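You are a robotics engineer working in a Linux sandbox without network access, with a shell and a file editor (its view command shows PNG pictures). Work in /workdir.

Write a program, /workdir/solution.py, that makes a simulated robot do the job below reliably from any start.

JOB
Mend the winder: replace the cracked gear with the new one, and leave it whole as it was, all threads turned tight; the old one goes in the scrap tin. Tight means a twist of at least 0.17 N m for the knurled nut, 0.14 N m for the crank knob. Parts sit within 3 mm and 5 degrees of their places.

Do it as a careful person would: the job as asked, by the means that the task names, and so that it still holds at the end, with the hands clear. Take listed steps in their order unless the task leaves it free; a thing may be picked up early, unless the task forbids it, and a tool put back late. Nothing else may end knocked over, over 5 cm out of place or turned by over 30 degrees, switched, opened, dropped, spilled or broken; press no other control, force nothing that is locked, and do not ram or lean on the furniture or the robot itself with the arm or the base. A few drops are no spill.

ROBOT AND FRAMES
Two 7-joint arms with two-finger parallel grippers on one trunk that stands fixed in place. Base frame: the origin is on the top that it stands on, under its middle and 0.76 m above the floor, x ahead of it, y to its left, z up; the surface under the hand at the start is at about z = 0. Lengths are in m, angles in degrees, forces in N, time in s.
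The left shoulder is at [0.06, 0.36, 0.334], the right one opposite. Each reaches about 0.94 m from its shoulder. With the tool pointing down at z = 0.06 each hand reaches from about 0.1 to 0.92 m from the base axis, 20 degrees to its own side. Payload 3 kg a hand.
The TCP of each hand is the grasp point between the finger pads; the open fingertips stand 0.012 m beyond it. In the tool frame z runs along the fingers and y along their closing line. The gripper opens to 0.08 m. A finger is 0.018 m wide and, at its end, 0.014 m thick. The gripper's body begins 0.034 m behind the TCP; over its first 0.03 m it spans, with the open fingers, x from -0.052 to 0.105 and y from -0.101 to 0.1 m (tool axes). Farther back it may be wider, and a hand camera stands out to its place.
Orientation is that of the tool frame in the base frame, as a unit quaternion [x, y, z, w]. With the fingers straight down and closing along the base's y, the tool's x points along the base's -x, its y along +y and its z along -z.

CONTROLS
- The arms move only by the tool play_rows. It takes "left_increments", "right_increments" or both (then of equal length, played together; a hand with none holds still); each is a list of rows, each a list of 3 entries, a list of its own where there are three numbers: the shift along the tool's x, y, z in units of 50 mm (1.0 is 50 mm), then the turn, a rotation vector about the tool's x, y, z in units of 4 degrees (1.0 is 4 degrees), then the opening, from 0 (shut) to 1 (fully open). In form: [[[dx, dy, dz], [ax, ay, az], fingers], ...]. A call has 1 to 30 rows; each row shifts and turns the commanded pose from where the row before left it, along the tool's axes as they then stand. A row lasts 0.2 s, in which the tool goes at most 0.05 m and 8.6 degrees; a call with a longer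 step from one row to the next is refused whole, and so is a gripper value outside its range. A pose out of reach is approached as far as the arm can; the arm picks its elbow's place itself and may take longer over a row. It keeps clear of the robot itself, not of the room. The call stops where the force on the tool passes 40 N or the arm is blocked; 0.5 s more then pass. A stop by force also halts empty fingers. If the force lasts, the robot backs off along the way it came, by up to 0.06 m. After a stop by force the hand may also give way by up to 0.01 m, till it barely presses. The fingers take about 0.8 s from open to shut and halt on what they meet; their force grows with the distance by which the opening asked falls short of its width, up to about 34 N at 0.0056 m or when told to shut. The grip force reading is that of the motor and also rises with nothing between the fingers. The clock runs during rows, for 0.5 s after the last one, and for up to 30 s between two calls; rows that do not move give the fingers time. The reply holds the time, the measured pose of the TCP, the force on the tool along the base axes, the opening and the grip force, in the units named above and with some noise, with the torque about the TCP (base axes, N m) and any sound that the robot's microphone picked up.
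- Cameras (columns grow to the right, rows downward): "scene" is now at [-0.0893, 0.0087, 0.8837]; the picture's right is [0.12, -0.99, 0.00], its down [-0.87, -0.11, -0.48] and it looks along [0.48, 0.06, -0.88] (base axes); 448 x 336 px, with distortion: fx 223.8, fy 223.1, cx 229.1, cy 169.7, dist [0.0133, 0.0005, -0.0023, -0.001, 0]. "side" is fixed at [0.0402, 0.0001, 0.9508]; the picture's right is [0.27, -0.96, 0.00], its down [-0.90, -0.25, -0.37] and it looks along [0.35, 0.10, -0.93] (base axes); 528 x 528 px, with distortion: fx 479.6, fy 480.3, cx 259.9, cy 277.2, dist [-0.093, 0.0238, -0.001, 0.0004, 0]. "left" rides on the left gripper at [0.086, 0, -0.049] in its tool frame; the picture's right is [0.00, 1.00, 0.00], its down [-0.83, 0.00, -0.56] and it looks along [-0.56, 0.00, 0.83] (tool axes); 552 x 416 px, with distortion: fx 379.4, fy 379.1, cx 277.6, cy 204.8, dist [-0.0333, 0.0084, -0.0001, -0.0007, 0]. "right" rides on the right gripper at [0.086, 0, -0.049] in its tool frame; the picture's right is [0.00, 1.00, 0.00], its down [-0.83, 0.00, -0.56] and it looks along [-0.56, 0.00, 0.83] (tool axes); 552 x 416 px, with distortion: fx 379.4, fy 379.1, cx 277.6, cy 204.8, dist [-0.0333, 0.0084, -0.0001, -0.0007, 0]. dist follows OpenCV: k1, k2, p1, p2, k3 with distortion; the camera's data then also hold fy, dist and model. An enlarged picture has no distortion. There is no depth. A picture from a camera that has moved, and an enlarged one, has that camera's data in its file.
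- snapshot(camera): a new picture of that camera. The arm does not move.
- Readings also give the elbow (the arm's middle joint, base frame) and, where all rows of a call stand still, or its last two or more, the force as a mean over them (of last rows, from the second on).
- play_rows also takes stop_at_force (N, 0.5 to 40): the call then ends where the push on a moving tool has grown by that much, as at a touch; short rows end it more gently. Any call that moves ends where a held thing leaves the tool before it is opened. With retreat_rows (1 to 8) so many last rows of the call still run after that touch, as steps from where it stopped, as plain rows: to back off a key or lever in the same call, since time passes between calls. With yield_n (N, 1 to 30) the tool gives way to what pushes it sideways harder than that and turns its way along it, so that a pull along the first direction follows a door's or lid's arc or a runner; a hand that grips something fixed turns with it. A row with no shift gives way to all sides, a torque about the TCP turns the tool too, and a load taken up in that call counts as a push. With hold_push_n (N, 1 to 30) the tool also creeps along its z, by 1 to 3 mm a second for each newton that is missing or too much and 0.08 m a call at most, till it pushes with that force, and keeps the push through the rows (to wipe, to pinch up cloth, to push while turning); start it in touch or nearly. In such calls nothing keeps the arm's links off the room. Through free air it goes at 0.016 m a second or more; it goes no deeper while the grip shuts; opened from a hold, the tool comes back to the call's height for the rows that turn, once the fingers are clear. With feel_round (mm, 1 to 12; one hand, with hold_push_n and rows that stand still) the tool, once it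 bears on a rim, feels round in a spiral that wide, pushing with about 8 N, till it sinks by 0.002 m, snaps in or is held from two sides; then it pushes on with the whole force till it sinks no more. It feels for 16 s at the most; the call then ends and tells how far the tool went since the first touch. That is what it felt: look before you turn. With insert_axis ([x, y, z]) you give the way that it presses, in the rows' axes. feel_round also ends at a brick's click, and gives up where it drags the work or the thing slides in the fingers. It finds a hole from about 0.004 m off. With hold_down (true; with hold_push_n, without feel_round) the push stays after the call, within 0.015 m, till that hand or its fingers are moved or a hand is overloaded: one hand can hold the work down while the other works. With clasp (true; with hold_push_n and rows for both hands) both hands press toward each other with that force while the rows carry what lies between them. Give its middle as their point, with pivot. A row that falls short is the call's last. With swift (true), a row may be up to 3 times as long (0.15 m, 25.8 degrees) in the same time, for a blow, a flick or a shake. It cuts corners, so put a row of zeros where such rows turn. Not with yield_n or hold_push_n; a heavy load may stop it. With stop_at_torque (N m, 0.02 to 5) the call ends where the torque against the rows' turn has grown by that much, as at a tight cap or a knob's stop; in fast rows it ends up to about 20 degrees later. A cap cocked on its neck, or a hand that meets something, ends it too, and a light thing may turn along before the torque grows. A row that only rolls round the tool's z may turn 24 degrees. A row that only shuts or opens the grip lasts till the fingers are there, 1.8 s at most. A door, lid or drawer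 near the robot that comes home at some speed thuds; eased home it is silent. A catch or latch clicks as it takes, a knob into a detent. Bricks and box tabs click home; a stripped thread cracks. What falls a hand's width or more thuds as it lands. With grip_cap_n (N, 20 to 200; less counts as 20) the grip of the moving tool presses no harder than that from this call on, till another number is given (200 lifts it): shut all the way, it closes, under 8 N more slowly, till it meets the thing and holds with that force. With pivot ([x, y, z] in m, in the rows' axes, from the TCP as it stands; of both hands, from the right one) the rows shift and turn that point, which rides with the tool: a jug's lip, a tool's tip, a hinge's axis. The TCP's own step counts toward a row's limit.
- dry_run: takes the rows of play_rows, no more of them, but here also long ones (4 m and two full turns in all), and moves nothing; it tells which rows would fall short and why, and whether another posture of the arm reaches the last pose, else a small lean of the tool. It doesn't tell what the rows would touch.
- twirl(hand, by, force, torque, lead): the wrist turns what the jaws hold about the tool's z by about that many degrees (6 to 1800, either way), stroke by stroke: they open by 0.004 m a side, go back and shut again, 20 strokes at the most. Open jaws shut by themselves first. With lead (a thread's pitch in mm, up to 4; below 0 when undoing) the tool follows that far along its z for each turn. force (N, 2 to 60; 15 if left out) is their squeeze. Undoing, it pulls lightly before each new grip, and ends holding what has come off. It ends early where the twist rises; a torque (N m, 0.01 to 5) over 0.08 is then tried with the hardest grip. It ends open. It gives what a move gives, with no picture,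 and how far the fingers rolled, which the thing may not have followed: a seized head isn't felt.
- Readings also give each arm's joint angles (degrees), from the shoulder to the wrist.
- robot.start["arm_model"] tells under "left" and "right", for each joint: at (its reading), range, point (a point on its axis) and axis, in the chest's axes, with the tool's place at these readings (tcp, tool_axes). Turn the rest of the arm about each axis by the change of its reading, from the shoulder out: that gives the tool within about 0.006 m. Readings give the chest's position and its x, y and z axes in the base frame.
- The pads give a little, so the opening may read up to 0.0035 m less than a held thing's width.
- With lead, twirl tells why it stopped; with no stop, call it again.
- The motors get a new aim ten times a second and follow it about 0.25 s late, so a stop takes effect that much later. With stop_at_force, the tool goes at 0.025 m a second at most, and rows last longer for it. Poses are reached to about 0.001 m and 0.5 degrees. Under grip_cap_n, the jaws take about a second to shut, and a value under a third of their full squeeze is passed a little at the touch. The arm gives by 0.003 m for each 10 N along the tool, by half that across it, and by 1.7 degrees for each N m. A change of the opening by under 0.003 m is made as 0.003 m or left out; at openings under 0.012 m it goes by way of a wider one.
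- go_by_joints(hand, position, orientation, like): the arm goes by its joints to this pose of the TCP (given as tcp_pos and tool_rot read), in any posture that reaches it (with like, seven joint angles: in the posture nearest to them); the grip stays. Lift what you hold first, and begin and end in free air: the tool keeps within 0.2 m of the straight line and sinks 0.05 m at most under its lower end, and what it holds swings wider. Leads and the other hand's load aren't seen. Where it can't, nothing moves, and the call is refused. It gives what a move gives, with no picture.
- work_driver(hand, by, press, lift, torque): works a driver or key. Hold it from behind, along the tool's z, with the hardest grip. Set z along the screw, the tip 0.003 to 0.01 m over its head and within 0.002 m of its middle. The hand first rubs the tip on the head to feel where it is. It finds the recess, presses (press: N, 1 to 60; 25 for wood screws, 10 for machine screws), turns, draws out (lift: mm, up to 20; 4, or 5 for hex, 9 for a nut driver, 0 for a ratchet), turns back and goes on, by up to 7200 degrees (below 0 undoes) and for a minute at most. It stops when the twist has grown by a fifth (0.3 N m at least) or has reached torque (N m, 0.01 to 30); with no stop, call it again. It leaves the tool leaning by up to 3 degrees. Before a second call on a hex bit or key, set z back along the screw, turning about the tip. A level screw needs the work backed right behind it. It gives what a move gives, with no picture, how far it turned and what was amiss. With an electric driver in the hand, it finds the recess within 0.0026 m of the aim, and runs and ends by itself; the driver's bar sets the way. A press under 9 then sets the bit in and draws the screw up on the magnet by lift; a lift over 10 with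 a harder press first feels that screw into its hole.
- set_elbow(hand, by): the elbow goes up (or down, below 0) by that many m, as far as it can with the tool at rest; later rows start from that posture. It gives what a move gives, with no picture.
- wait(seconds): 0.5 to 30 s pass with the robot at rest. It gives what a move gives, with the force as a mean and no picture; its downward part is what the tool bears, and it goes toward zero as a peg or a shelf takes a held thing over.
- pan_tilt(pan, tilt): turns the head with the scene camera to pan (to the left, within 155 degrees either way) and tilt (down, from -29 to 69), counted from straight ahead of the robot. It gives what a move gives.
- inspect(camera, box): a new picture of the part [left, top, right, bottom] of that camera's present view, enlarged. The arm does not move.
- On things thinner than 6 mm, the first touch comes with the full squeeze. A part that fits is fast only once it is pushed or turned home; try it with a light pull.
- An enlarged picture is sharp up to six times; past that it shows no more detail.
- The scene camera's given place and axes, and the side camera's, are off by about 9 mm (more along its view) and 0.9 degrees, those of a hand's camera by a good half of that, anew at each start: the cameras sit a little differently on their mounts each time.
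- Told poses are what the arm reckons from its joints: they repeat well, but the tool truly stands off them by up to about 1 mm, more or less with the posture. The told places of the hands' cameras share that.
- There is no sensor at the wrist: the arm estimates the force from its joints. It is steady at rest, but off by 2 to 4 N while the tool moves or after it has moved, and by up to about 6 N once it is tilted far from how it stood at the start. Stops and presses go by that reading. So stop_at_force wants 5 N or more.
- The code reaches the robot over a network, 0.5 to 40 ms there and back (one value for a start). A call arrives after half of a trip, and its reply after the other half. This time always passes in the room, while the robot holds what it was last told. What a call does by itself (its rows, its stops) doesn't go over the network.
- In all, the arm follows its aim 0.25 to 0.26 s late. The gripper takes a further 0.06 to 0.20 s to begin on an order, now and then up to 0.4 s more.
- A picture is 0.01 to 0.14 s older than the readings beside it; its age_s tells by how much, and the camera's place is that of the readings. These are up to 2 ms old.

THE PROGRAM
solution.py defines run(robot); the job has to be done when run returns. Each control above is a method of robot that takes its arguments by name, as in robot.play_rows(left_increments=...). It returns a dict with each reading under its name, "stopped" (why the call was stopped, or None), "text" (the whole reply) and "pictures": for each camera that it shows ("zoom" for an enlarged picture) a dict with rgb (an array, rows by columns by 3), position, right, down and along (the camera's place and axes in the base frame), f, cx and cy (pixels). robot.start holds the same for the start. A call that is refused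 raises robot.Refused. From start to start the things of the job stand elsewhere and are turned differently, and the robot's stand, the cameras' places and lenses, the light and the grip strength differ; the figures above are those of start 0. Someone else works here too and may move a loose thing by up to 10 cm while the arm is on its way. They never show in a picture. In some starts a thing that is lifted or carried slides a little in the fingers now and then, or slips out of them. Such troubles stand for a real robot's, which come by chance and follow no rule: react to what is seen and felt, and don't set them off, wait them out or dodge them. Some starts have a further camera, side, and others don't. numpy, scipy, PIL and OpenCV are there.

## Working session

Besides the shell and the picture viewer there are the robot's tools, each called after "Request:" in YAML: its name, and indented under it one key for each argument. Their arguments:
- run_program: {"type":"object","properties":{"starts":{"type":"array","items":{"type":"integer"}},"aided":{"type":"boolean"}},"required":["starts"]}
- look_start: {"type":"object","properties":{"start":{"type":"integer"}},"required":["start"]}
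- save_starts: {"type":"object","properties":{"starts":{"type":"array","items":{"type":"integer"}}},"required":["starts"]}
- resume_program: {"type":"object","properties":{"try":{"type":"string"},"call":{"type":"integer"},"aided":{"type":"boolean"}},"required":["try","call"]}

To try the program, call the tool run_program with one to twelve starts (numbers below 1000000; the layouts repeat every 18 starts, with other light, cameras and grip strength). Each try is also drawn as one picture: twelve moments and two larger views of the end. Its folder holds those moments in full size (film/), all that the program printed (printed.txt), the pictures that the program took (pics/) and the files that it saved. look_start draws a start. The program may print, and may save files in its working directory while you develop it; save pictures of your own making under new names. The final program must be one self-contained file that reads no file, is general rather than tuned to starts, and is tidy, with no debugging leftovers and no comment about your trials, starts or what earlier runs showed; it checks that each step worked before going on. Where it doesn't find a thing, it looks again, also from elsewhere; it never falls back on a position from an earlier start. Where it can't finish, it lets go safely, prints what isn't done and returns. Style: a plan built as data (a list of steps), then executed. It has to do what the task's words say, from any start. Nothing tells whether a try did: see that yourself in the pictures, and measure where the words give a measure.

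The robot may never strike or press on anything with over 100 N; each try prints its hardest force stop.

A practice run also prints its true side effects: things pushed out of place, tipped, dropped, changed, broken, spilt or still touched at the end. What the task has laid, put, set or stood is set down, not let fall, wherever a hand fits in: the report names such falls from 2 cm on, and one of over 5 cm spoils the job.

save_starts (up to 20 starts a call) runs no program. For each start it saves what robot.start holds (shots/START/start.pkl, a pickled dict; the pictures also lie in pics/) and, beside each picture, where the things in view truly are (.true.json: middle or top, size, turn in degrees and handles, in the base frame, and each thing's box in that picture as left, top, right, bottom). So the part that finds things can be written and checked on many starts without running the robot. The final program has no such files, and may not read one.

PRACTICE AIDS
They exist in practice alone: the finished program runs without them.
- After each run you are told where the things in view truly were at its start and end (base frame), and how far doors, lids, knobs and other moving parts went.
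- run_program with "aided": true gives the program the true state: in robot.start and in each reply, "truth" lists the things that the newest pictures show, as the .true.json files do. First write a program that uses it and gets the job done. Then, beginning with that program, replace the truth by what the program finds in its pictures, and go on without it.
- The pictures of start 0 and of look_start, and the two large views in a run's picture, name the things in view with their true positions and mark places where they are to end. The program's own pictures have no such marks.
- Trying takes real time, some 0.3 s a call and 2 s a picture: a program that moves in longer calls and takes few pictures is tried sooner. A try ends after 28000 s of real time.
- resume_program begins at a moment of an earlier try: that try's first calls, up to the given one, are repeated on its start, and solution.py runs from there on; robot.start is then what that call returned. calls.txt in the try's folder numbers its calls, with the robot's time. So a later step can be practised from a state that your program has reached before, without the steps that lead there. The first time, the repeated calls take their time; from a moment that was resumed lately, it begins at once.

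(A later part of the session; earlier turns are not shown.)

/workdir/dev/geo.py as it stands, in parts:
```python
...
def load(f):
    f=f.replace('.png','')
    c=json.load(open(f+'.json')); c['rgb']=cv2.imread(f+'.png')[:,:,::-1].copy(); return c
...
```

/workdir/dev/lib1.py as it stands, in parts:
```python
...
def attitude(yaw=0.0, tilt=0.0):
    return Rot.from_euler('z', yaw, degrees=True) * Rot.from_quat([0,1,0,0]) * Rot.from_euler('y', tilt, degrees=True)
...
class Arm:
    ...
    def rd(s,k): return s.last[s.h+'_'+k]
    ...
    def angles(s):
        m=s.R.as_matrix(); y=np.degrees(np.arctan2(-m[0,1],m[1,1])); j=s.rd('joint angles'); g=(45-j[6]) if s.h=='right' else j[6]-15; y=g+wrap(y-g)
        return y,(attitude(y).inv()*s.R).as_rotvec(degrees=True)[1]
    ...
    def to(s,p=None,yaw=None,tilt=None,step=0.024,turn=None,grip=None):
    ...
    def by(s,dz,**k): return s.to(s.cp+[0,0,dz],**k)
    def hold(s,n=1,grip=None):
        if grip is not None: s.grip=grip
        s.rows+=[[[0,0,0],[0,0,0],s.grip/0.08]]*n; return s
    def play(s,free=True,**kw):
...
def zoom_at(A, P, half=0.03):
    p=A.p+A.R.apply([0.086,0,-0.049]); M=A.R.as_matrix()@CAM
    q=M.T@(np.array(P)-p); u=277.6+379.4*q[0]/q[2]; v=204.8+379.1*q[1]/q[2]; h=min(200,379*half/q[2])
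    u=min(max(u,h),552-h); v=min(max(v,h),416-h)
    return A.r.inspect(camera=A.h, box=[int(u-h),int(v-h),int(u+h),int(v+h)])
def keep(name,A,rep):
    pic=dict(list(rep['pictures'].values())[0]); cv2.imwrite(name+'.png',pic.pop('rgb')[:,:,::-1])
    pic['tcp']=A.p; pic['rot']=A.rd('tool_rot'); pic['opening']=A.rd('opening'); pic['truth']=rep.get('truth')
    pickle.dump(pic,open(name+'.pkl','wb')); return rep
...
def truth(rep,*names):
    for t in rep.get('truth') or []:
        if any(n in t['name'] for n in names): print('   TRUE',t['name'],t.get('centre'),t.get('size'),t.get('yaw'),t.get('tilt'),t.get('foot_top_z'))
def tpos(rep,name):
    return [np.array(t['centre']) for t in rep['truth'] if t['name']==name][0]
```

```bash
cd /workdir; ls; ls runs dev v; cat dev/lib1.py
```

```text
dev
pics
runs
shots
solution.py
start0
v
dev:
e1.py
e10.py
e2.py
e3.py
e4.py
e5.py
e6.py
e7.py
e8.py
e9.py
geo.py
lib0.py
lib1.py
mont.py

runs:
002_start0
003_start0
004_start0
005_start0
006_start0
007_start0
007_start8
008_start0
009_start0
010_start0
011_start0

v:
a.png
b.png
scene.png
side0.png
side1.png
import numpy as np, cv2, pickle, time
from scipy.spatial.transform import Rotation as Rot
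T0=time.time()
def attitude(yaw=0.0, tilt=0.0):
    return Rot.from_euler('z', yaw, degrees=True) * Rot.from_quat([0,1,0,0]) * Rot.from_euler('y', tilt, degrees=True)
def wrap(a,p=360.): return (a+p/2)%p-p/2
class Short(Exception): pass
class Arm:
    def __init__(s, robot, hand):
        s.r=robot; s.h=hand; s.last=robot.start
        s.grip=0.0 if s.last[hand+'_grip_force']>10 else s.last[hand+'_opening']
        j=s.last[hand+'_joint angles']
        s.yaw=(j[0]+j[2]-j[6]) if hand=='right' else 0.
        s.rebase(); s.rows=[]; s.err=np.zeros(3)
        if abs(s.tilt)<0.6: s.tilt=0; s.cR=attitude(s.yaw)
    def rd(s,k): return s.last[s.h+'_'+k]
    @property
    def p(s): return np.array(s.rd('tcp_pos'))
    @property
    def R(s): return Rot.from_quat(s.rd('tool_rot'))
    @property
    def F(s): return np.array(s.rd('contact_force'))
    @property
    def M(s): return np.array(s.rd('moment'))
    def angles(s):
        m=s.R.as_matrix(); y=np.degrees(np.arctan2(-m[0,1],m[1,1])); j=s.rd('joint angles'); g=(45-j[6]) if s.h=='right' else j[6]-15; y=g+wrap(y-g)
        return y,(attitude(y).inv()*s.R).as_rotvec(degrees=True)[1]
    def rebase(s):
        s.cp=s.p; s.cR=s.R; s.yaw,s.tilt=s.angles()
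    def show(s, tag=''):
        print(tag,'rt%.0f'%(time.time()-T0),'t',s.last['time'], s.rd('tcp_pos'),'y%.1f t%.1f'%s.angles(), 'e',np.round(1000*s.err,1),'F',s.rd('contact_force'),'M',s.rd('moment'),'op',s.rd('opening'),s.rd('grip_force'),'STOP' if s.last['stopped'] else '')
    def to(s,p=None,yaw=None,tilt=None,step=0.024,turn=None,grip=None):
        p=s.cp if p is None else np.array(p,float); yaw=s.yaw if yaw is None else yaw; tilt=s.tilt if tilt is None else tilt
        if grip is not None: s.grip=grip
        slack=(attitude(s.yaw,s.tilt).inv()*s.cR).as_rotvec()
        if turn is None: turn=20. if abs(tilt)+abs(s.tilt)<0.01 and np.linalg.norm(slack)<1e-4 and np.linalg.norm(p-s.cp)<0.001 else 8.
        n=max(1,int(np.ceil(max(np.linalg.norm(p-s.cp)/step,(np.hypot(yaw-s.yaw,tilt-s.tilt)+np.degrees(np.linalg.norm(slack)))/turn)-1e-6)))
        p0=s.cp
        for k in range(1,n+1):
            f=k/n; q=p0+(p-p0)*f; R=attitude(s.yaw+(yaw-s.yaw)*f,s.tilt+(tilt-s.tilt)*f)*Rot.from_rotvec(slack*(1-f))
            s.rows.append([np.round(s.cR.inv().apply(q-s.cp)/0.05,6).tolist(),np.round((s.cR.inv()*R).as_rotvec(degrees=True)/4,6).tolist(),s.grip/0.08])
            s.cp=q; s.cR=R
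        s.yaw=yaw; s.tilt=tilt
        return s
    def by(s,dz,**k): return s.to(s.cp+[0,0,dz],**k)
    def hold(s,n=1,grip=None):
        if grip is not None: s.grip=grip
        s.rows+=[[[0,0,0],[0,0,0],s.grip/0.08]]*n; return s
    def play(s,free=True,**kw):
        rows,s.rows=s.rows,[]
        for i in range(0,len(rows),30):
            s.last=s.r.play_rows(**{s.h+'_increments':rows[i:i+30]}, **kw)
            if s.last['stopped']: break
        s.err=s.p-s.cp; off=np.degrees((s.R*s.cR.inv()).magnitude())
        if s.last['stopped']:
            if off>1: s.rebase()
            s.cp=s.p
            if 'stop_at_force' not in kw and 'stop_at_torque' not in kw: s.show('HALT'); print(s.last['stopped']); raise Short()
        elif free:
            if np.linalg.norm(s.err)>0.006 or off>2: s.show('SHORT'); print(s.last['text']); raise Short()
            s.cp=s.cp+0.6*s.err
        return s
CAM=np.array([[0,1,0],[-0.8266,0,-0.5628],[-0.5628,0,0.8266]]).T
def zoom_at(A, P, half=0.03):
    p=A.p+A.R.apply([0.086,0,-0.049]); M=A.R.as_matrix()@CAM
    q=M.T@(np.array(P)-p); u=277.6+379.4*q[0]/q[2]; v=204.8+379.1*q[1]/q[2]; h=min(200,379*half/q[2])
    u=min(max(u,h),552-h); v=min(max(v,h),416-h)
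    return A.r.inspect(camera=A.h, box=[int(u-h),int(v-h),int(u+h),int(v+h)])
def keep(name,A,rep):
    pic=dict(list(rep['pictures'].values())[0]); cv2.imwrite(name+'.png',pic.pop('rgb')[:,:,::-1])
    pic['tcp']=A.p; pic['rot']=A.rd('tool_rot'); pic['opening']=A.rd('opening'); pic['truth']=rep.get('truth')
    pickle.dump(pic,open(name+'.pkl','wb')); return rep
def view(A,name,P,half,yaw=0,h=0.11,tilt=0):
    R=attitude(yaw,tilt); d=R.apply(CAM[:,2]); cam=np.array(P)-d*(h+0.049)/-d[2]
    A.to(cam-R.apply([0.086,0,-0.049]),yaw,tilt).hold(1).play()
    return keep(name,A,zoom_at(A,P,half))
def extra(rep):
    ks=[l for l in rep['text'].split('\n') if not l.startswith(('left_','right_','chest','head','time','right joints','left joints'))]
    if ks: print('   TXT',[k[:170] for k in ks])
def truth(rep,*names):
    for t in rep.get('truth') or []:
        if any(n in t['name'] for n in names): print('   TRUE',t['name'],t.get('centre'),t.get('size'),t.get('yaw'),t.get('tilt'),t.get('foot_top_z'))
def tpos(rep,name):
    return [np.array(t['centre']) for t in rep['truth'] if t['name']==name][0]
```

```bash
cd /workdir; cat dev/e10.py; echo ------; cat dev/e9.py; echo ------; cat dev/geo.py; cat dev/mont.py
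```

```text
def run(robot):
    A=Arm(robot,'right'); A.show()
    c=np.array([0.3551,0.0478,0]); z=0.0715
    def m(tag): print(tag,'y%.1f'%A.angles()[0],'cmd%.1f'%A.yaw,'Mz',A.M[2],'J7',A.rd('joint angles')[6],'op',A.rd('opening'),A.rd('grip_force'),A.p,A.F,'STOP' if A.last['stopped'] else '',[l for l in A.last['text'].split('\n') if 'sound' in l or 'heard' in l])
    for s in range(3):
        A.hold(1,grip=0.034).to(c+[0,0,z],200).hold(1).play(); m('open')
        A.hold(1,grip=0).play(free=False,grip_cap_n=20); m('shut')
        hit=False
        for k in range(10):
            A.to(yaw=A.yaw-18,turn=18).hold(2).play(free=False); m('turn')
            if A.M[2]>0.35: hit=True; break
        truth(keep('t%d'%s,A,zoom_at(A,A.p,0.025)),'nut')
        if hit: break
    A.hold(3,grip=0.034).play(free=False); m('released')
    A.to(c+[0,0,z],160).to(yaw=150,turn=5).hold(3).play(); m('free')
    A.hold(3,grip=0).play(free=False); m('shut20')
    for k in range(6):
        A.to(yaw=A.yaw-1).hold(3).play(free=False); m('step'); extra(A.last)
    A.to(yaw=A.yaw-20,turn=4).hold(3).play(free=False); m('slip20'); extra(A.last); truth(keep('nuttight2',A,zoom_at(A,A.p,0.025)),'nut','base')
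    A.hold(3,grip=0.034).play(free=False); m('released')
    A.hold(3,grip=0).play(free=False,grip_cap_n=200); m('shut34')
    for k in range(4):
        A.to(yaw=A.yaw-10,turn=4).hold(3).play(free=False); m('slip34'); extra(A.last)
    truth(keep('nuttight3',A,zoom_at(A,A.p,0.025)),'nut','base')
    A.hold(3,grip=0.034).play(free=False); m('released')
    A.to(yaw=A.yaw+10,turn=5).hold(3).play(); m('free back')
    A.hold(3,grip=0).play(free=False); m('shut')
    for k in range(8):
        A.to(yaw=A.yaw+2).hold(3).play(free=False); m('undo'); extra(A.last)
    truth(keep('nuttight4',A,zoom_at(A,A.p,0.025)),'nut','base')
------
def unscrew(A,c,z,y0,y1,tilt=0,safe=1400,turn=24,op=0.034):
    tot=0; span=y1-y0
    kw={'swift':True} if tilt else {}
    while tot<5000:
        A.hold(1,grip=0)
        z+=span/360*0.001
        A.to([c[0],c[1],z],y1,turn=turn); tot+=span
        if tot>safe or tot==span:
            z0=A.p[2]
            A.by(0.003).hold(1).play(free=False,**kw); A.show('pull %d rise %.1f'%(tot,1000*(A.p[2]-z0))); extra(A.last)
            if A.p[2]-z0>span/360*0.001+0.0017: return tot
            A.by(-0.003)
        A.hold(1,grip=op).to([c[0],c[1],z],y0,turn=turn).play(**kw)
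        if tot<=2*span: A.show('back')
def park(A,P,zc,yaw=0,op=0.045,zt=0.13):
    A.to([A.cp[0],A.cp[1],zt]).to([P[0],P[1],zt],yaw).to([P[0],P[1],zc+0.008]).play()
    A.by(-0.014,step=0.002).play(stop_at_force=5); A.show('set')
    A.hold(1,grip=op).to([P[0],P[1],zt]).play()

def arc(A,c,y1,tilt,dz=0,n=5):
    y0=A.yaw
    for k in range(1,n+1):
        y=y0+(y1-y0)*k/n
        A.to(c+[0,0,dz*k/n]-attitude(y,tilt).apply([0,0,0.007]),y,tilt,turn=25)
    return A


def run(robot):
    L=Arm(robot,'left'); A=Arm(robot,'right')
    W=np.array([0.355,0.1795,0]); w=lambda u,v,z: W+[u,v,z]
    A.to(w(-.03,0,.25),0).play()
    truth(view(A,'platepark',w(-.105,0,.015),0.2,0,h=0.25,tilt=34),'plate','gear')
    A.to(w(-.03,0,.2),0,0).play()
    truth(view(A,'gears0',w(0,.0,.04),0.09,0,h=0.12))
    truth(view(A,'old0',w(0,.021,.04),0.04,0,h=0.11))
    truth(view(A,'old1',w(0,.021,.04),0.04,90,h=0.11))
    A.to(w(0,.021,.14),90,grip=0.032).to(w(0,.021,.065)).play()
    A.to(w(0,.021,.0495),step=0.004).play(stop_at_force=8); A.show('gear')
    A.hold(1,grip=0).play(free=False); A.show('shut')
    A.by(0.02,step=0.002).play(stop_at_force=15); A.show('lift')
    A.by(0.06).play(); truth(keep('oldhand',A,zoom_at(A,A.p-[0,0,.012],0.035)),'gear')
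    park(A,w(0.09,-0.279,0),0.0375,90,op=0.032,zt=0.15)
    truth(view(A,'tin1',w(.09,-.279,.02),0.08,0),'crack')
    truth(view(A,'pin0',w(0,.021,.035),0.04,0,h=0.11))
    truth(view(A,'pin1',w(0,.021,.035),0.04,90,h=0.11))
    truth(view(A,'new1',w(-.06,-.25,.02),0.04,90),'new')
    A.to(w(-.06,-.2495,.12),90,grip=0.032).to(w(-.06,-.2495,.05)).play()
    A.to(w(-.06,-.2495,.0335),step=0.004).play(stop_at_force=8); A.show('gear')
    A.hold(1,grip=0).play(free=False); A.show('shut')
    A.by(0.09).play(); truth(keep('newhand',A,zoom_at(A,A.p-[0,0,.012],0.035)),'new')
    A.to(w(0,.021,.125)).to(w(0,.021,.07)).hold(1).play(); A.show('over')
    A.by(-0.025,step=0.002).play(stop_at_force=6); A.show('in')
    truth(keep('newin',A,robot.snapshot(camera='right')),'gear')

    A.hold(1,grip=0.032).by(0.1).play()
    truth(view(A,'new2',w(0,.021,.04),0.04,0,h=0.11),'gear')
    A.to(w(-.104,0,.13),90,grip=0.052).to(w(-.104,0,.035)).to(w(-.104,0,.0215),step=0.004).hold(1,grip=0).play(free=False); A.show('plate')
    A.to(w(-.104,0,.11)).to(w(0,0,.11)).hold(1).play(); truth(keep('platehand2',A,robot.snapshot(camera='right')),'plate')
    keep('platehand3',A,zoom_at(A,A.p+[0,-.04,-0.004],0.03))
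    A.to(w(0,0,.088),step=0.005).play(); A.show('over')
    A.by(-0.034,step=0.002).play(stop_at_force=7); A.show('plate in')
    truth(keep('platein',A,robot.snapshot(camera='right')),'plate')
    A.hold(1,grip=0.052).by(0.08).play()
    P=w(.089,-.1895,0)
    A.to(P+[0,0,.14],0,grip=0.03).to(P+[0,0,.035]).to(P+[0,0,.022],step=0.004).hold(1,grip=0).play(free=False); A.show('nut')
    A.to(P+[0,0,.12]).to(w(0,-.132,.12),240).to(w(0,-.132,.088),step=0.006).hold(1).play(); A.show('over'); truth(keep('nutover',A,robot.snapshot(camera='right')),'nut')
    A.by(-0.016,step=0.002).play(stop_at_force=5); A.show('nut on')
    z=A.p[2]; c=w(0,-.132,0)
    for k in range(8):
        z-=0.00067
        A.hold(1,grip=0).to(c+[0,0,z-0.001],0,turn=24).play(free=False,grip_cap_n=20); A.show('on %d'%k)
        if k==1: A.by(0.004).hold(1).play(free=False); A.show('pull'); A.by(-0.004)
        A.hold(1,grip=0.034).to(c+[0,0,z],240,turn=24).play()
    truth(keep('nutdown',A,zoom_at(A,A.p,0.025)),'nut')
    for k in range(6):
        A.hold(1,grip=0).to(c+[0,0,A.p[2]-0.0006],0,turn=8).play(free=False,stop_at_torque=0.12); A.show('tight %d'%k); extra(A.last)
        if A.last['stopped']: break
        A.hold(1,grip=0.034).to(yaw=240,turn=24).play()
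    A.rebase(); A.tilt=0; A.cR=attitude(A.yaw)
    A.hold(3).play(free=False); A.show('held')
    A.hold(3,grip=0.034).play(free=False); A.show('released'); truth(keep('nuttight',A,zoom_at(A,A.p,0.025)),'nut')
    A.to(yaw=150).hold(1).play(); A.to(yaw=120,turn=4).hold(3).play(); A.show('free')
    A.hold(3,grip=0).play(free=False); A.show('shut20')
    for k in range(6):
        A.to(yaw=A.yaw-1).hold(3).play(free=False); A.show('step'); extra(A.last)
    A.to(yaw=A.yaw-20,turn=4).hold(3).play(free=False); A.show('slip20'); extra(A.last); truth(keep('nuttight2',A,zoom_at(A,A.p,0.025)),'nut','base')
    A.hold(3,grip=0.034).play(free=False); A.show('released')
    A.hold(3,grip=0).play(free=False,grip_cap_n=200); A.show('shut34')
    for k in range(3):
        A.to(yaw=A.yaw-10,turn=4).hold(3).play(free=False); A.show('slip34'); extra(A.last)
    truth(keep('nuttight3',A,zoom_at(A,A.p,0.025)),'nut','base')
    A.hold(3,grip=0.034).play(free=False); A.show('released')
------
import json,numpy as np,cv2
def load(f):
    f=f.replace('.png','')
    c=json.load(open(f+'.json')); c['rgb']=cv2.imread(f+'.png')[:,:,::-1].copy(); return c
def Rm(c):
    M=np.array([c['right'],c['down'],c['along']]).T
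    u,_,vt=np.linalg.svd(M); return u@vt
def K(c): return np.array([[c['f'],0,c['cx']],[0,c.get('fy',c['f']),c['cy']],[0,0,1]])
def D(c): return np.array(c.get('dist',[0]*5),float)
def ray(c,uv):
    n=cv2.undistortPoints(np.array(uv,float).reshape(-1,1,2),K(c),D(c)).reshape(-1,2)
    d=np.c_[n,np.ones(len(n))]@Rm(c).T
    return d/np.linalg.norm(d,axis=1)[:,None]
def proj(c,P):
    Q=(np.array(P,float).reshape(-1,3)-c['position'])@Rm(c)
    return cv2.projectPoints(Q,np.zeros(3),np.zeros(3),K(c),D(c))[0].reshape(-1,2)
def tri(obs):
    A=np.zeros((3,3));b=np.zeros(3)
    for c,uv in obs:
        d=ray(c,uv)[0];M=np.eye(3)-np.outer(d,d);A+=M;b+=M@c['position']
    return np.linalg.solve(A,b)
def onz(c,uv,z):
    d=ray(c,uv);p=np.array(c['position']);return p+d*((z-p[2])/d[:,2])[:,None]
import sys,cv2,numpy as np,glob
def mont(out,files,cols=3,w=552,h=416,gain=True,label=True):
    ims=[]
    for f in files:
        i=cv2.imread(f)
        s=min(w/i.shape[1],h/i.shape[0])
        i=cv2.resize(i,None,fx=s,fy=s,interpolation=cv2.INTER_CUBIC if s>1 else cv2.INTER_AREA)
        if gain: i=(255*(i/255.)**0.7).astype(np.uint8)
        c=np.zeros((h,w,3),np.uint8); c[:min(h,i.shape[0]),:min(w,i.shape[1])]=i[:h,:w]
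        if label: cv2.putText(c,'/'.join(f.split('/')[-3::2])[-30:-4],(3,13),0,0.45,(0,255,255),1)
        ims.append(c)
    while len(ims)%cols: ims.append(np.zeros((h,w,3),np.uint8))
    cv2.imwrite(out,np.vstack([np.hstack(ims[r:r+cols]) for r in range(0,len(ims),cols)]))
if __name__=='__main__':
    out,cols,w=sys.argv[1],int(sys.argv[2]),int(sys.argv[3])
    mont(out,sys.argv[4:],cols,w,int(w*416/552))
```

```bash
cd /workdir; cat dev/e7.py | head -60; python3 - <<'E'
import pickle,json
s=pickle.load(open('shots/0/start.pkl','rb'))
print(s.keys())
print(json.dumps(json.load(open('shots/0/pics/000_scene.true.json')),indent=None)[:3500])
E
```

```text
def unscrew(A,c,z,y0,y1,tilt=0,safe=1400,turn=24,op=0.034):
    tot=0; span=y1-y0
    kw={'swift':True} if tilt else {}
    while tot<5000:
        A.hold(1,grip=0)
        z+=span/360*0.001
        A.to([c[0],c[1],z],y1,turn=turn); tot+=span
        if tot>safe or tot==span:
            z0=A.p[2]
            A.by(0.003).hold(1).play(free=False,**kw); A.show('pull %d rise %.1f'%(tot,1000*(A.p[2]-z0))); extra(A.last)
            if A.p[2]-z0>span/360*0.001+0.0017: return tot
            A.by(-0.003)
        A.hold(1,grip=op).to([c[0],c[1],z],y0,turn=turn).play(**kw)
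        if tot<=2*span: A.show('back')
def park(A,P,zc,yaw=0,op=0.045,zt=0.13):
    A.to([A.cp[0],A.cp[1],zt]).to([P[0],P[1],zt],yaw).to([P[0],P[1],zc+0.008]).play()
    A.by(-0.014,step=0.002).play(stop_at_force=5); A.show('set')
    A.hold(1,grip=op).to([P[0],P[1],zt]).play()

def arc(A,c,y1,tilt,dz=0,n=5):
    y0=A.yaw
    for k in range(1,n+1):
        y=y0+(y1-y0)*k/n
        A.to(c+[0,0,dz*k/n]-attitude(y,tilt).apply([0,0,0.007]),y,tilt,turn=25)
    return A
def run(robot):
    L=Arm(robot,'left'); A=Arm(robot,'right')
    W=np.array([0.355,0.18,0]); w=lambda u,v,z: W+[u,v,z]
    A.to(w(0,-.05,.15),90,grip=0.045).to(w(0,-.05,.085)).to(w(0,-.05,.0725),step=0.004).play(stop_at_force=8); A.show('crank')
    A.hold(1,grip=0).play(free=False); A.show('shut')
    A.by(0.025,step=0.003).play(stop_at_force=12); A.show('lift')
    A.to(w(0,-.05,.14)).to(yaw=0).play(); truth(keep('crankhand',A,robot.snapshot(camera='right')),'crank')
    park(A,w(0.135,-0.105,0),0.0245)
    truth(view(A,'crankpark',w(.11,-.105,.025),0.05),'crank')
    truth(view(A,'stud0',w(0,-.05,.065),0.025),'large')
    A.to(w(0,-.132,.15),0,grip=0.036).to(w(0,-.132,.08)).play()
    for dx in (0.004,0.002,0):
        A.to(w(dx,-.132,.075)).to(w(dx,-.132,.070)).hold(1).play(); A.show('open'); A.hold(3,grip=0).play(free=False); A.show('shut %g'%dx); A.hold(1,grip=0.036)
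    A.play()
    print('nut off at',unscrew(A,w(0,-.132,0),0.070,0,240,safe=1600))
    A.by(0.01,step=0.005).to(w(0,-.132,.14)).to(yaw=0).play(); truth(keep('nuthand',A,zoom_at(A,A.p,0.025)),'nut'); A.show()
    park(A,w(0.09,-0.19,0),0.022)
    truth(view(A,'nutpark',w(.09,-.19,.015),0.025),'nut')
    truth(view(A,'stud1',w(0,-.132,.06),0.025),'base')

    L.to([0.40,0.58,0.35],-90).to([0.40,0.58,0.16],-90,-35).play()
    A.to(w(0,0.132,.2),14.5,-12,grip=0.036).play()
    c=w(0,.132,.0638)
    A.to(c-attitude(14.5,-12).apply([0,0,0.007])+[0,0,0.03]).play()
    A.by(-0.03,step=0.005).play(stop_at_force=8); A.show('left nut')
    keep('side0',L,zoom_at(L,w(0.02,.132,.1),0.07))
    for y in (70,-40):
        arc(A,c,y,-12,n=14).play(stop_at_force=8); A.show('sweep'); keep('side%d'%y,L,zoom_at(L,w(0.02,.132,.1),0.07))
    tot=0
    while tot<3500:
        A.hold(1,grip=0); arc(A,c,70,-12,0.0003); c=c+[0,0,0.0003]; tot+=110
        if tot>1700 or tot==110:
            z0=A.p[2]; A.by(0.003).hold(1).play(free=False,swift=True); A.show('pull %d rise %.1f'%(tot,1000*(A.p[2]-z0)))
            if A.p[2]-z0>0.002 and A.F[2]>-2: break
            A.by(-0.003)
dict_keys(['stopped', 'text', 'time', 'left_tcp_pos', 'left_tool_rot', 'left_contact_force', 'left_moment', 'left_opening', 'left_grip_force', 'left_joint angles', 'left_elbow', 'right_tcp_pos', 'right_tool_rot', 'right_contact_force', 'right_moment', 'right_opening', 'right_grip_force', 'right_joint angles', 'right_elbow', 'chest position', 'chest axes', 'head pan, tilt', 'pictures', 'arm_model'])
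{"time_s": 0.0, "things": [{"name": "large gear", "centre": [0.355, 0.13, 0.047], "size": [0.097, 0.097, 0.045], "yaw": -90.0, "tilt": 0, "foot_top_z": [0.024, 0.069], "box": [205, 165, 226, 186]}, {"name": "new gear", "centre": [0.295, -0.07, 0.018], "size": [0.055, 0.054, 0.02], "yaw": -90.0, "tilt": 0, "foot_top_z": [0.008, 0.029], "box": [254, 188, 268, 201]}, {"name": "bridge plate", "centre": [0.355, 0.18, 0.051], "size": [0.296, 0.036, 0.01], "yaw": -90.0, "tilt": 0, "foot_top_z": [0.046, 0.056], "box": [168, 164, 239, 179]}, {"name": "crank", "centre": [0.355, 0.105, 0.081], "size": [0.079, 0.031, 0.048], "yaw": -90.0, "tilt": 1, "foot_top_z": [0.056, 0.106], "box": [211, 166, 231, 175]}, {"name": "winding cone", "centre": [0.355, 0.244, 0.105], "size": [0.08, 0.08, 0.095], "yaw": -90.0, "tilt": 0, "foot_top_z": [0.057, 0.152], "box": [178, 154, 198, 176]}, {"name": "knurled nut", "centre": [0.355, 0.312, 0.062], "size": [0.025, 0.025, 0.012], "yaw": -90.0, "tilt": 0, "foot_top_z": [0.056, 0.068], "box": [169, 164, 176, 170]}, {"name": "knurled nut", "centre": [0.355, 0.048, 0.062], "size": [0.025, 0.025, 0.012], "yaw": -90.0, "tilt": 0, "foot_top_z": [0.056, 0.068], "box": [232, 171, 238, 177]}, {"name": "crank knob", "centre": [0.355, 0.13, 0.08], "size": [0.025, 0.025, 0.019], "yaw": -90.0, "tilt": 0, "foot_top_z": [0.07, 0.089], "box": [212, 166, 218, 173]}, {"name": "cracked gear", "centre": [0.355, 0.201, 0.034], "size": [0.055, 0.054, 0.02], "yaw": -90.0, "tilt": 0, "foot_top_z": [0.024, 0.045], "box": [193, 175, 203, 179]}, {"name": "scrap tin", "top": [0.445, -0.095, 0.012], "size": [0.092, 0.092], "yaw": -90.0}, {"name": "clip jaw", "centre": [0.838, 0.113, 0.346], "moves": "turns", "axis": [-0.02, -0.72, -0.69], "pivot": [0.842, 0.117, 0.344], "now": 1.9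, "shut_open": [-18.0, 28.0], "box": [228, 29, 240, 45]}, {"name": "steel clip", "centre": [0.847, 0.123, 0.338], "size": [0.05, 0.051, 0.014], "yaw": -92.0, "tilt": 89, "foot_top_z": [0.303, 0.374]}, {"name": "bottle cap", "centre": [0.659, 0.555, 0.185], "size": [0.03, 0.03, 0.012], "yaw": -78.0, "tilt": 0, "foot_top_z": [0.179, 0.191], "box": [126, 85, 134, 92]}, {"name": "winder leaflet", "centre": [0.659, 0.078, 0.133], "size": [0.42, 0.193, 0.265], "yaw": -90.0, "tilt": 0, "foot_top_z": [0.0, 0.265], "box": [188, 70, 289, 145]}, {"name": "phone charger", "centre": [0.81, -0.154, 0.126], "size": [0.036, 0.026, 0.056], "yaw": -90.0, "tilt": 90, "foot_top_z": [0.113, 0.139], "box": [287, 86, 292, 96]}, {"name": "aerial cable end", "centre": [0.831, 0.217, 0.363], "corners": [[0.835, 0.257, 0.289], [0.835, 0.257, 0.289], [0.829, 0.181, 0.439], [0.829, 0.181, 0.439]], "top_z": 0.439, "box": [200, 10, 217, 49]}]}
```

```bash
cd /workdir; cat > dev/e11.py <<'E'

def arc(A,c,y1,tilt,dz=0,n=5):
    y0=A.yaw
    for k in range(1,n+1):
        y=y0+(y1-y0)*k/n
        A.to(c+[0,0,dz*k/n]-attitude(y,tilt).apply([0,0,0.007]),y,tilt,turn=25)
    return A
def run(robot):
    L=Arm(robot,'left'); A=Arm(robot,'right')
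    W=tpos(robot.start,'bridge plate')*[1,1,0]; w=lambda u,v,z: W+[u,v,z]
    def m(tag): print(tag,'t%.0f'%A.last['time'],'y%.1f'%A.angles()[0],'cmd%.1f'%A.yaw,'M',A.M,'op',A.rd('opening'),A.rd('grip_force'),A.p,A.F,'STOP '+str(A.last['stopped'])[:80] if A.last['stopped'] else '',[l[:100] for l in A.last['text'].split('\n') if 'sound' in l or 'heard' in l or 'micro' in l])
    L.to([0.40,0.58,0.38],step=0.04).play()
    A.to(w(0,.064,.33),0,step=0.04,grip=0.06).to(w(0,.064,.19)).to(w(0,.064,.135),step=0.01).hold(1,grip=0).play(free=False); m('cone')
    A.by(0.06,step=0.01).to(w(0.135,.03,.195)).to(w(0.135,.03,.095),step=0.012).play()
    A.by(-0.014,step=0.002).play(stop_at_force=5); A.hold(1,grip=0.06).by(0.11).play()
    c=w(0,-.05,0); z=0.0845
    A.to(c+[0,0,.19],grip=0.034).to(yaw=90).to(c+[0,0,0.1]).to(c+[0,0,z],step=0.005).hold(3).play(); m('open')
    A.to(yaw=100,turn=5).hold(3).play(); m('free+')
    A.hold(3,grip=0).play(free=False); m('shut')
    for k in range(8):
        A.to(yaw=A.yaw+2).hold(3).play(free=False); m('undo')
    A.to(yaw=A.yaw+100).hold(3).play(free=False); m('undo100'); truth(keep('k0',A,zoom_at(A,A.p,0.025)),'knob','large')
    A.hold(3,grip=0.034).play(free=False); m('released')
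    A.to(yaw=A.yaw-10,turn=5).hold(3).play(); m('free-')
    A.hold(3,grip=0).play(free=False,grip_cap_n=20); m('shut20')
    for k in range(30):
        A.to(yaw=A.yaw-5).hold(3).play(free=False); m('tight')
    truth(keep('k1',A,zoom_at(A,A.p,0.025)),'knob','large')
    A.hold(3,grip=0.034).play(free=False); m('released')
    A.to(c+[0,0,z],210).to(yaw=200,turn=5).hold(3).play(); m('free-')
    A.hold(3,grip=0).play(free=False,grip_cap_n=200); m('shut34')
    for k in range(8):
        A.to(yaw=A.yaw-3).hold(3).play(free=False); m('tight34')
    for k in range(3):
        A.to(yaw=A.yaw-20,turn=10).hold(3).play(free=False); m('slip34')
    truth(keep('k2',A,zoom_at(A,A.p,0.025)),'knob','large','bridge')
    A.hold(3,grip=0.034).play(free=False); m('released')
    A.to(c+[0,0,z],100).to(yaw=110,turn=5).hold(3).play(); m('free+')
    A.hold(3,grip=0).play(free=False); m('shut')
    for k in range(8):
        A.to(yaw=A.yaw+3).hold(3).play(free=False); m('undo')
    truth(keep('k3',A,zoom_at(A,A.p,0.025)),'knob','large','bridge')
    A.hold(3,grip=0.034).play(free=False); m('released')
    A.to(c+[0,0,.2]).to(w(0,.132,.2),14.5,-12).play()
    c=w(0,.132,.0638)
    A.to(c-attitude(14.5,-12).apply([0,0,0.007])+[0,0,0.03]).play()
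    A.by(-0.03,step=0.005).play(stop_at_force=8); m('left nut')
    arc(A,c,-30,-12,n=3); arc(A,c,-20,-12,n=2).hold(3).play(swift=True); m('free+')
    A.hold(3,grip=0).play(free=False); m('shut')
    for k in range(6):
        arc(A,c,A.yaw+2,-12,n=1).hold(3).play(free=False); m('undo')
    arc(A,c,60,-12,n=4).hold(3).play(free=False,swift=True); m('undone'); truth(keep('n0',A,zoom_at(A,A.p,0.025)),'nut')
    A.hold(3,grip=0.034).play(free=False); m('released')
    arc(A,c,70,-12,n=1);arc(A,c,65,-12,n=1).hold(3).play(swift=True); m('free-')
    A.hold(3,grip=0).play(free=False,grip_cap_n=20); m('shut20')
    for k in range(20):
        arc(A,c,A.yaw-5,-12,n=1).hold(3).play(free=False); m('tight')
    truth(keep('n1',A,zoom_at(A,A.p,0.025)),'nut','bridge')
    A.hold(3,grip=0.034).play(free=False); m('released')
    arc(A,c,70,-12,n=5);arc(A,c,65,-12,n=1).hold(3).play(swift=True); m('free-')
    A.hold(3,grip=0).play(free=False,grip_cap_n=200); m('shut34')
    for k in range(8):
        arc(A,c,A.yaw-3,-12,n=1).hold(3).play(free=False); m('tight34')
    for k in range(3):
        arc(A,c,A.yaw-20,-12,n=3).hold(3).play(free=False); m('slip34')
    truth(keep('n2',A,zoom_at(A,A.p,0.025)),'nut','bridge')
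    A.hold(3,grip=0.034).play(free=False); m('released')
    A.by(0.13).play()
E
cat dev/lib1.py dev/e11.py > solution.py
```

```text
(no output)
```

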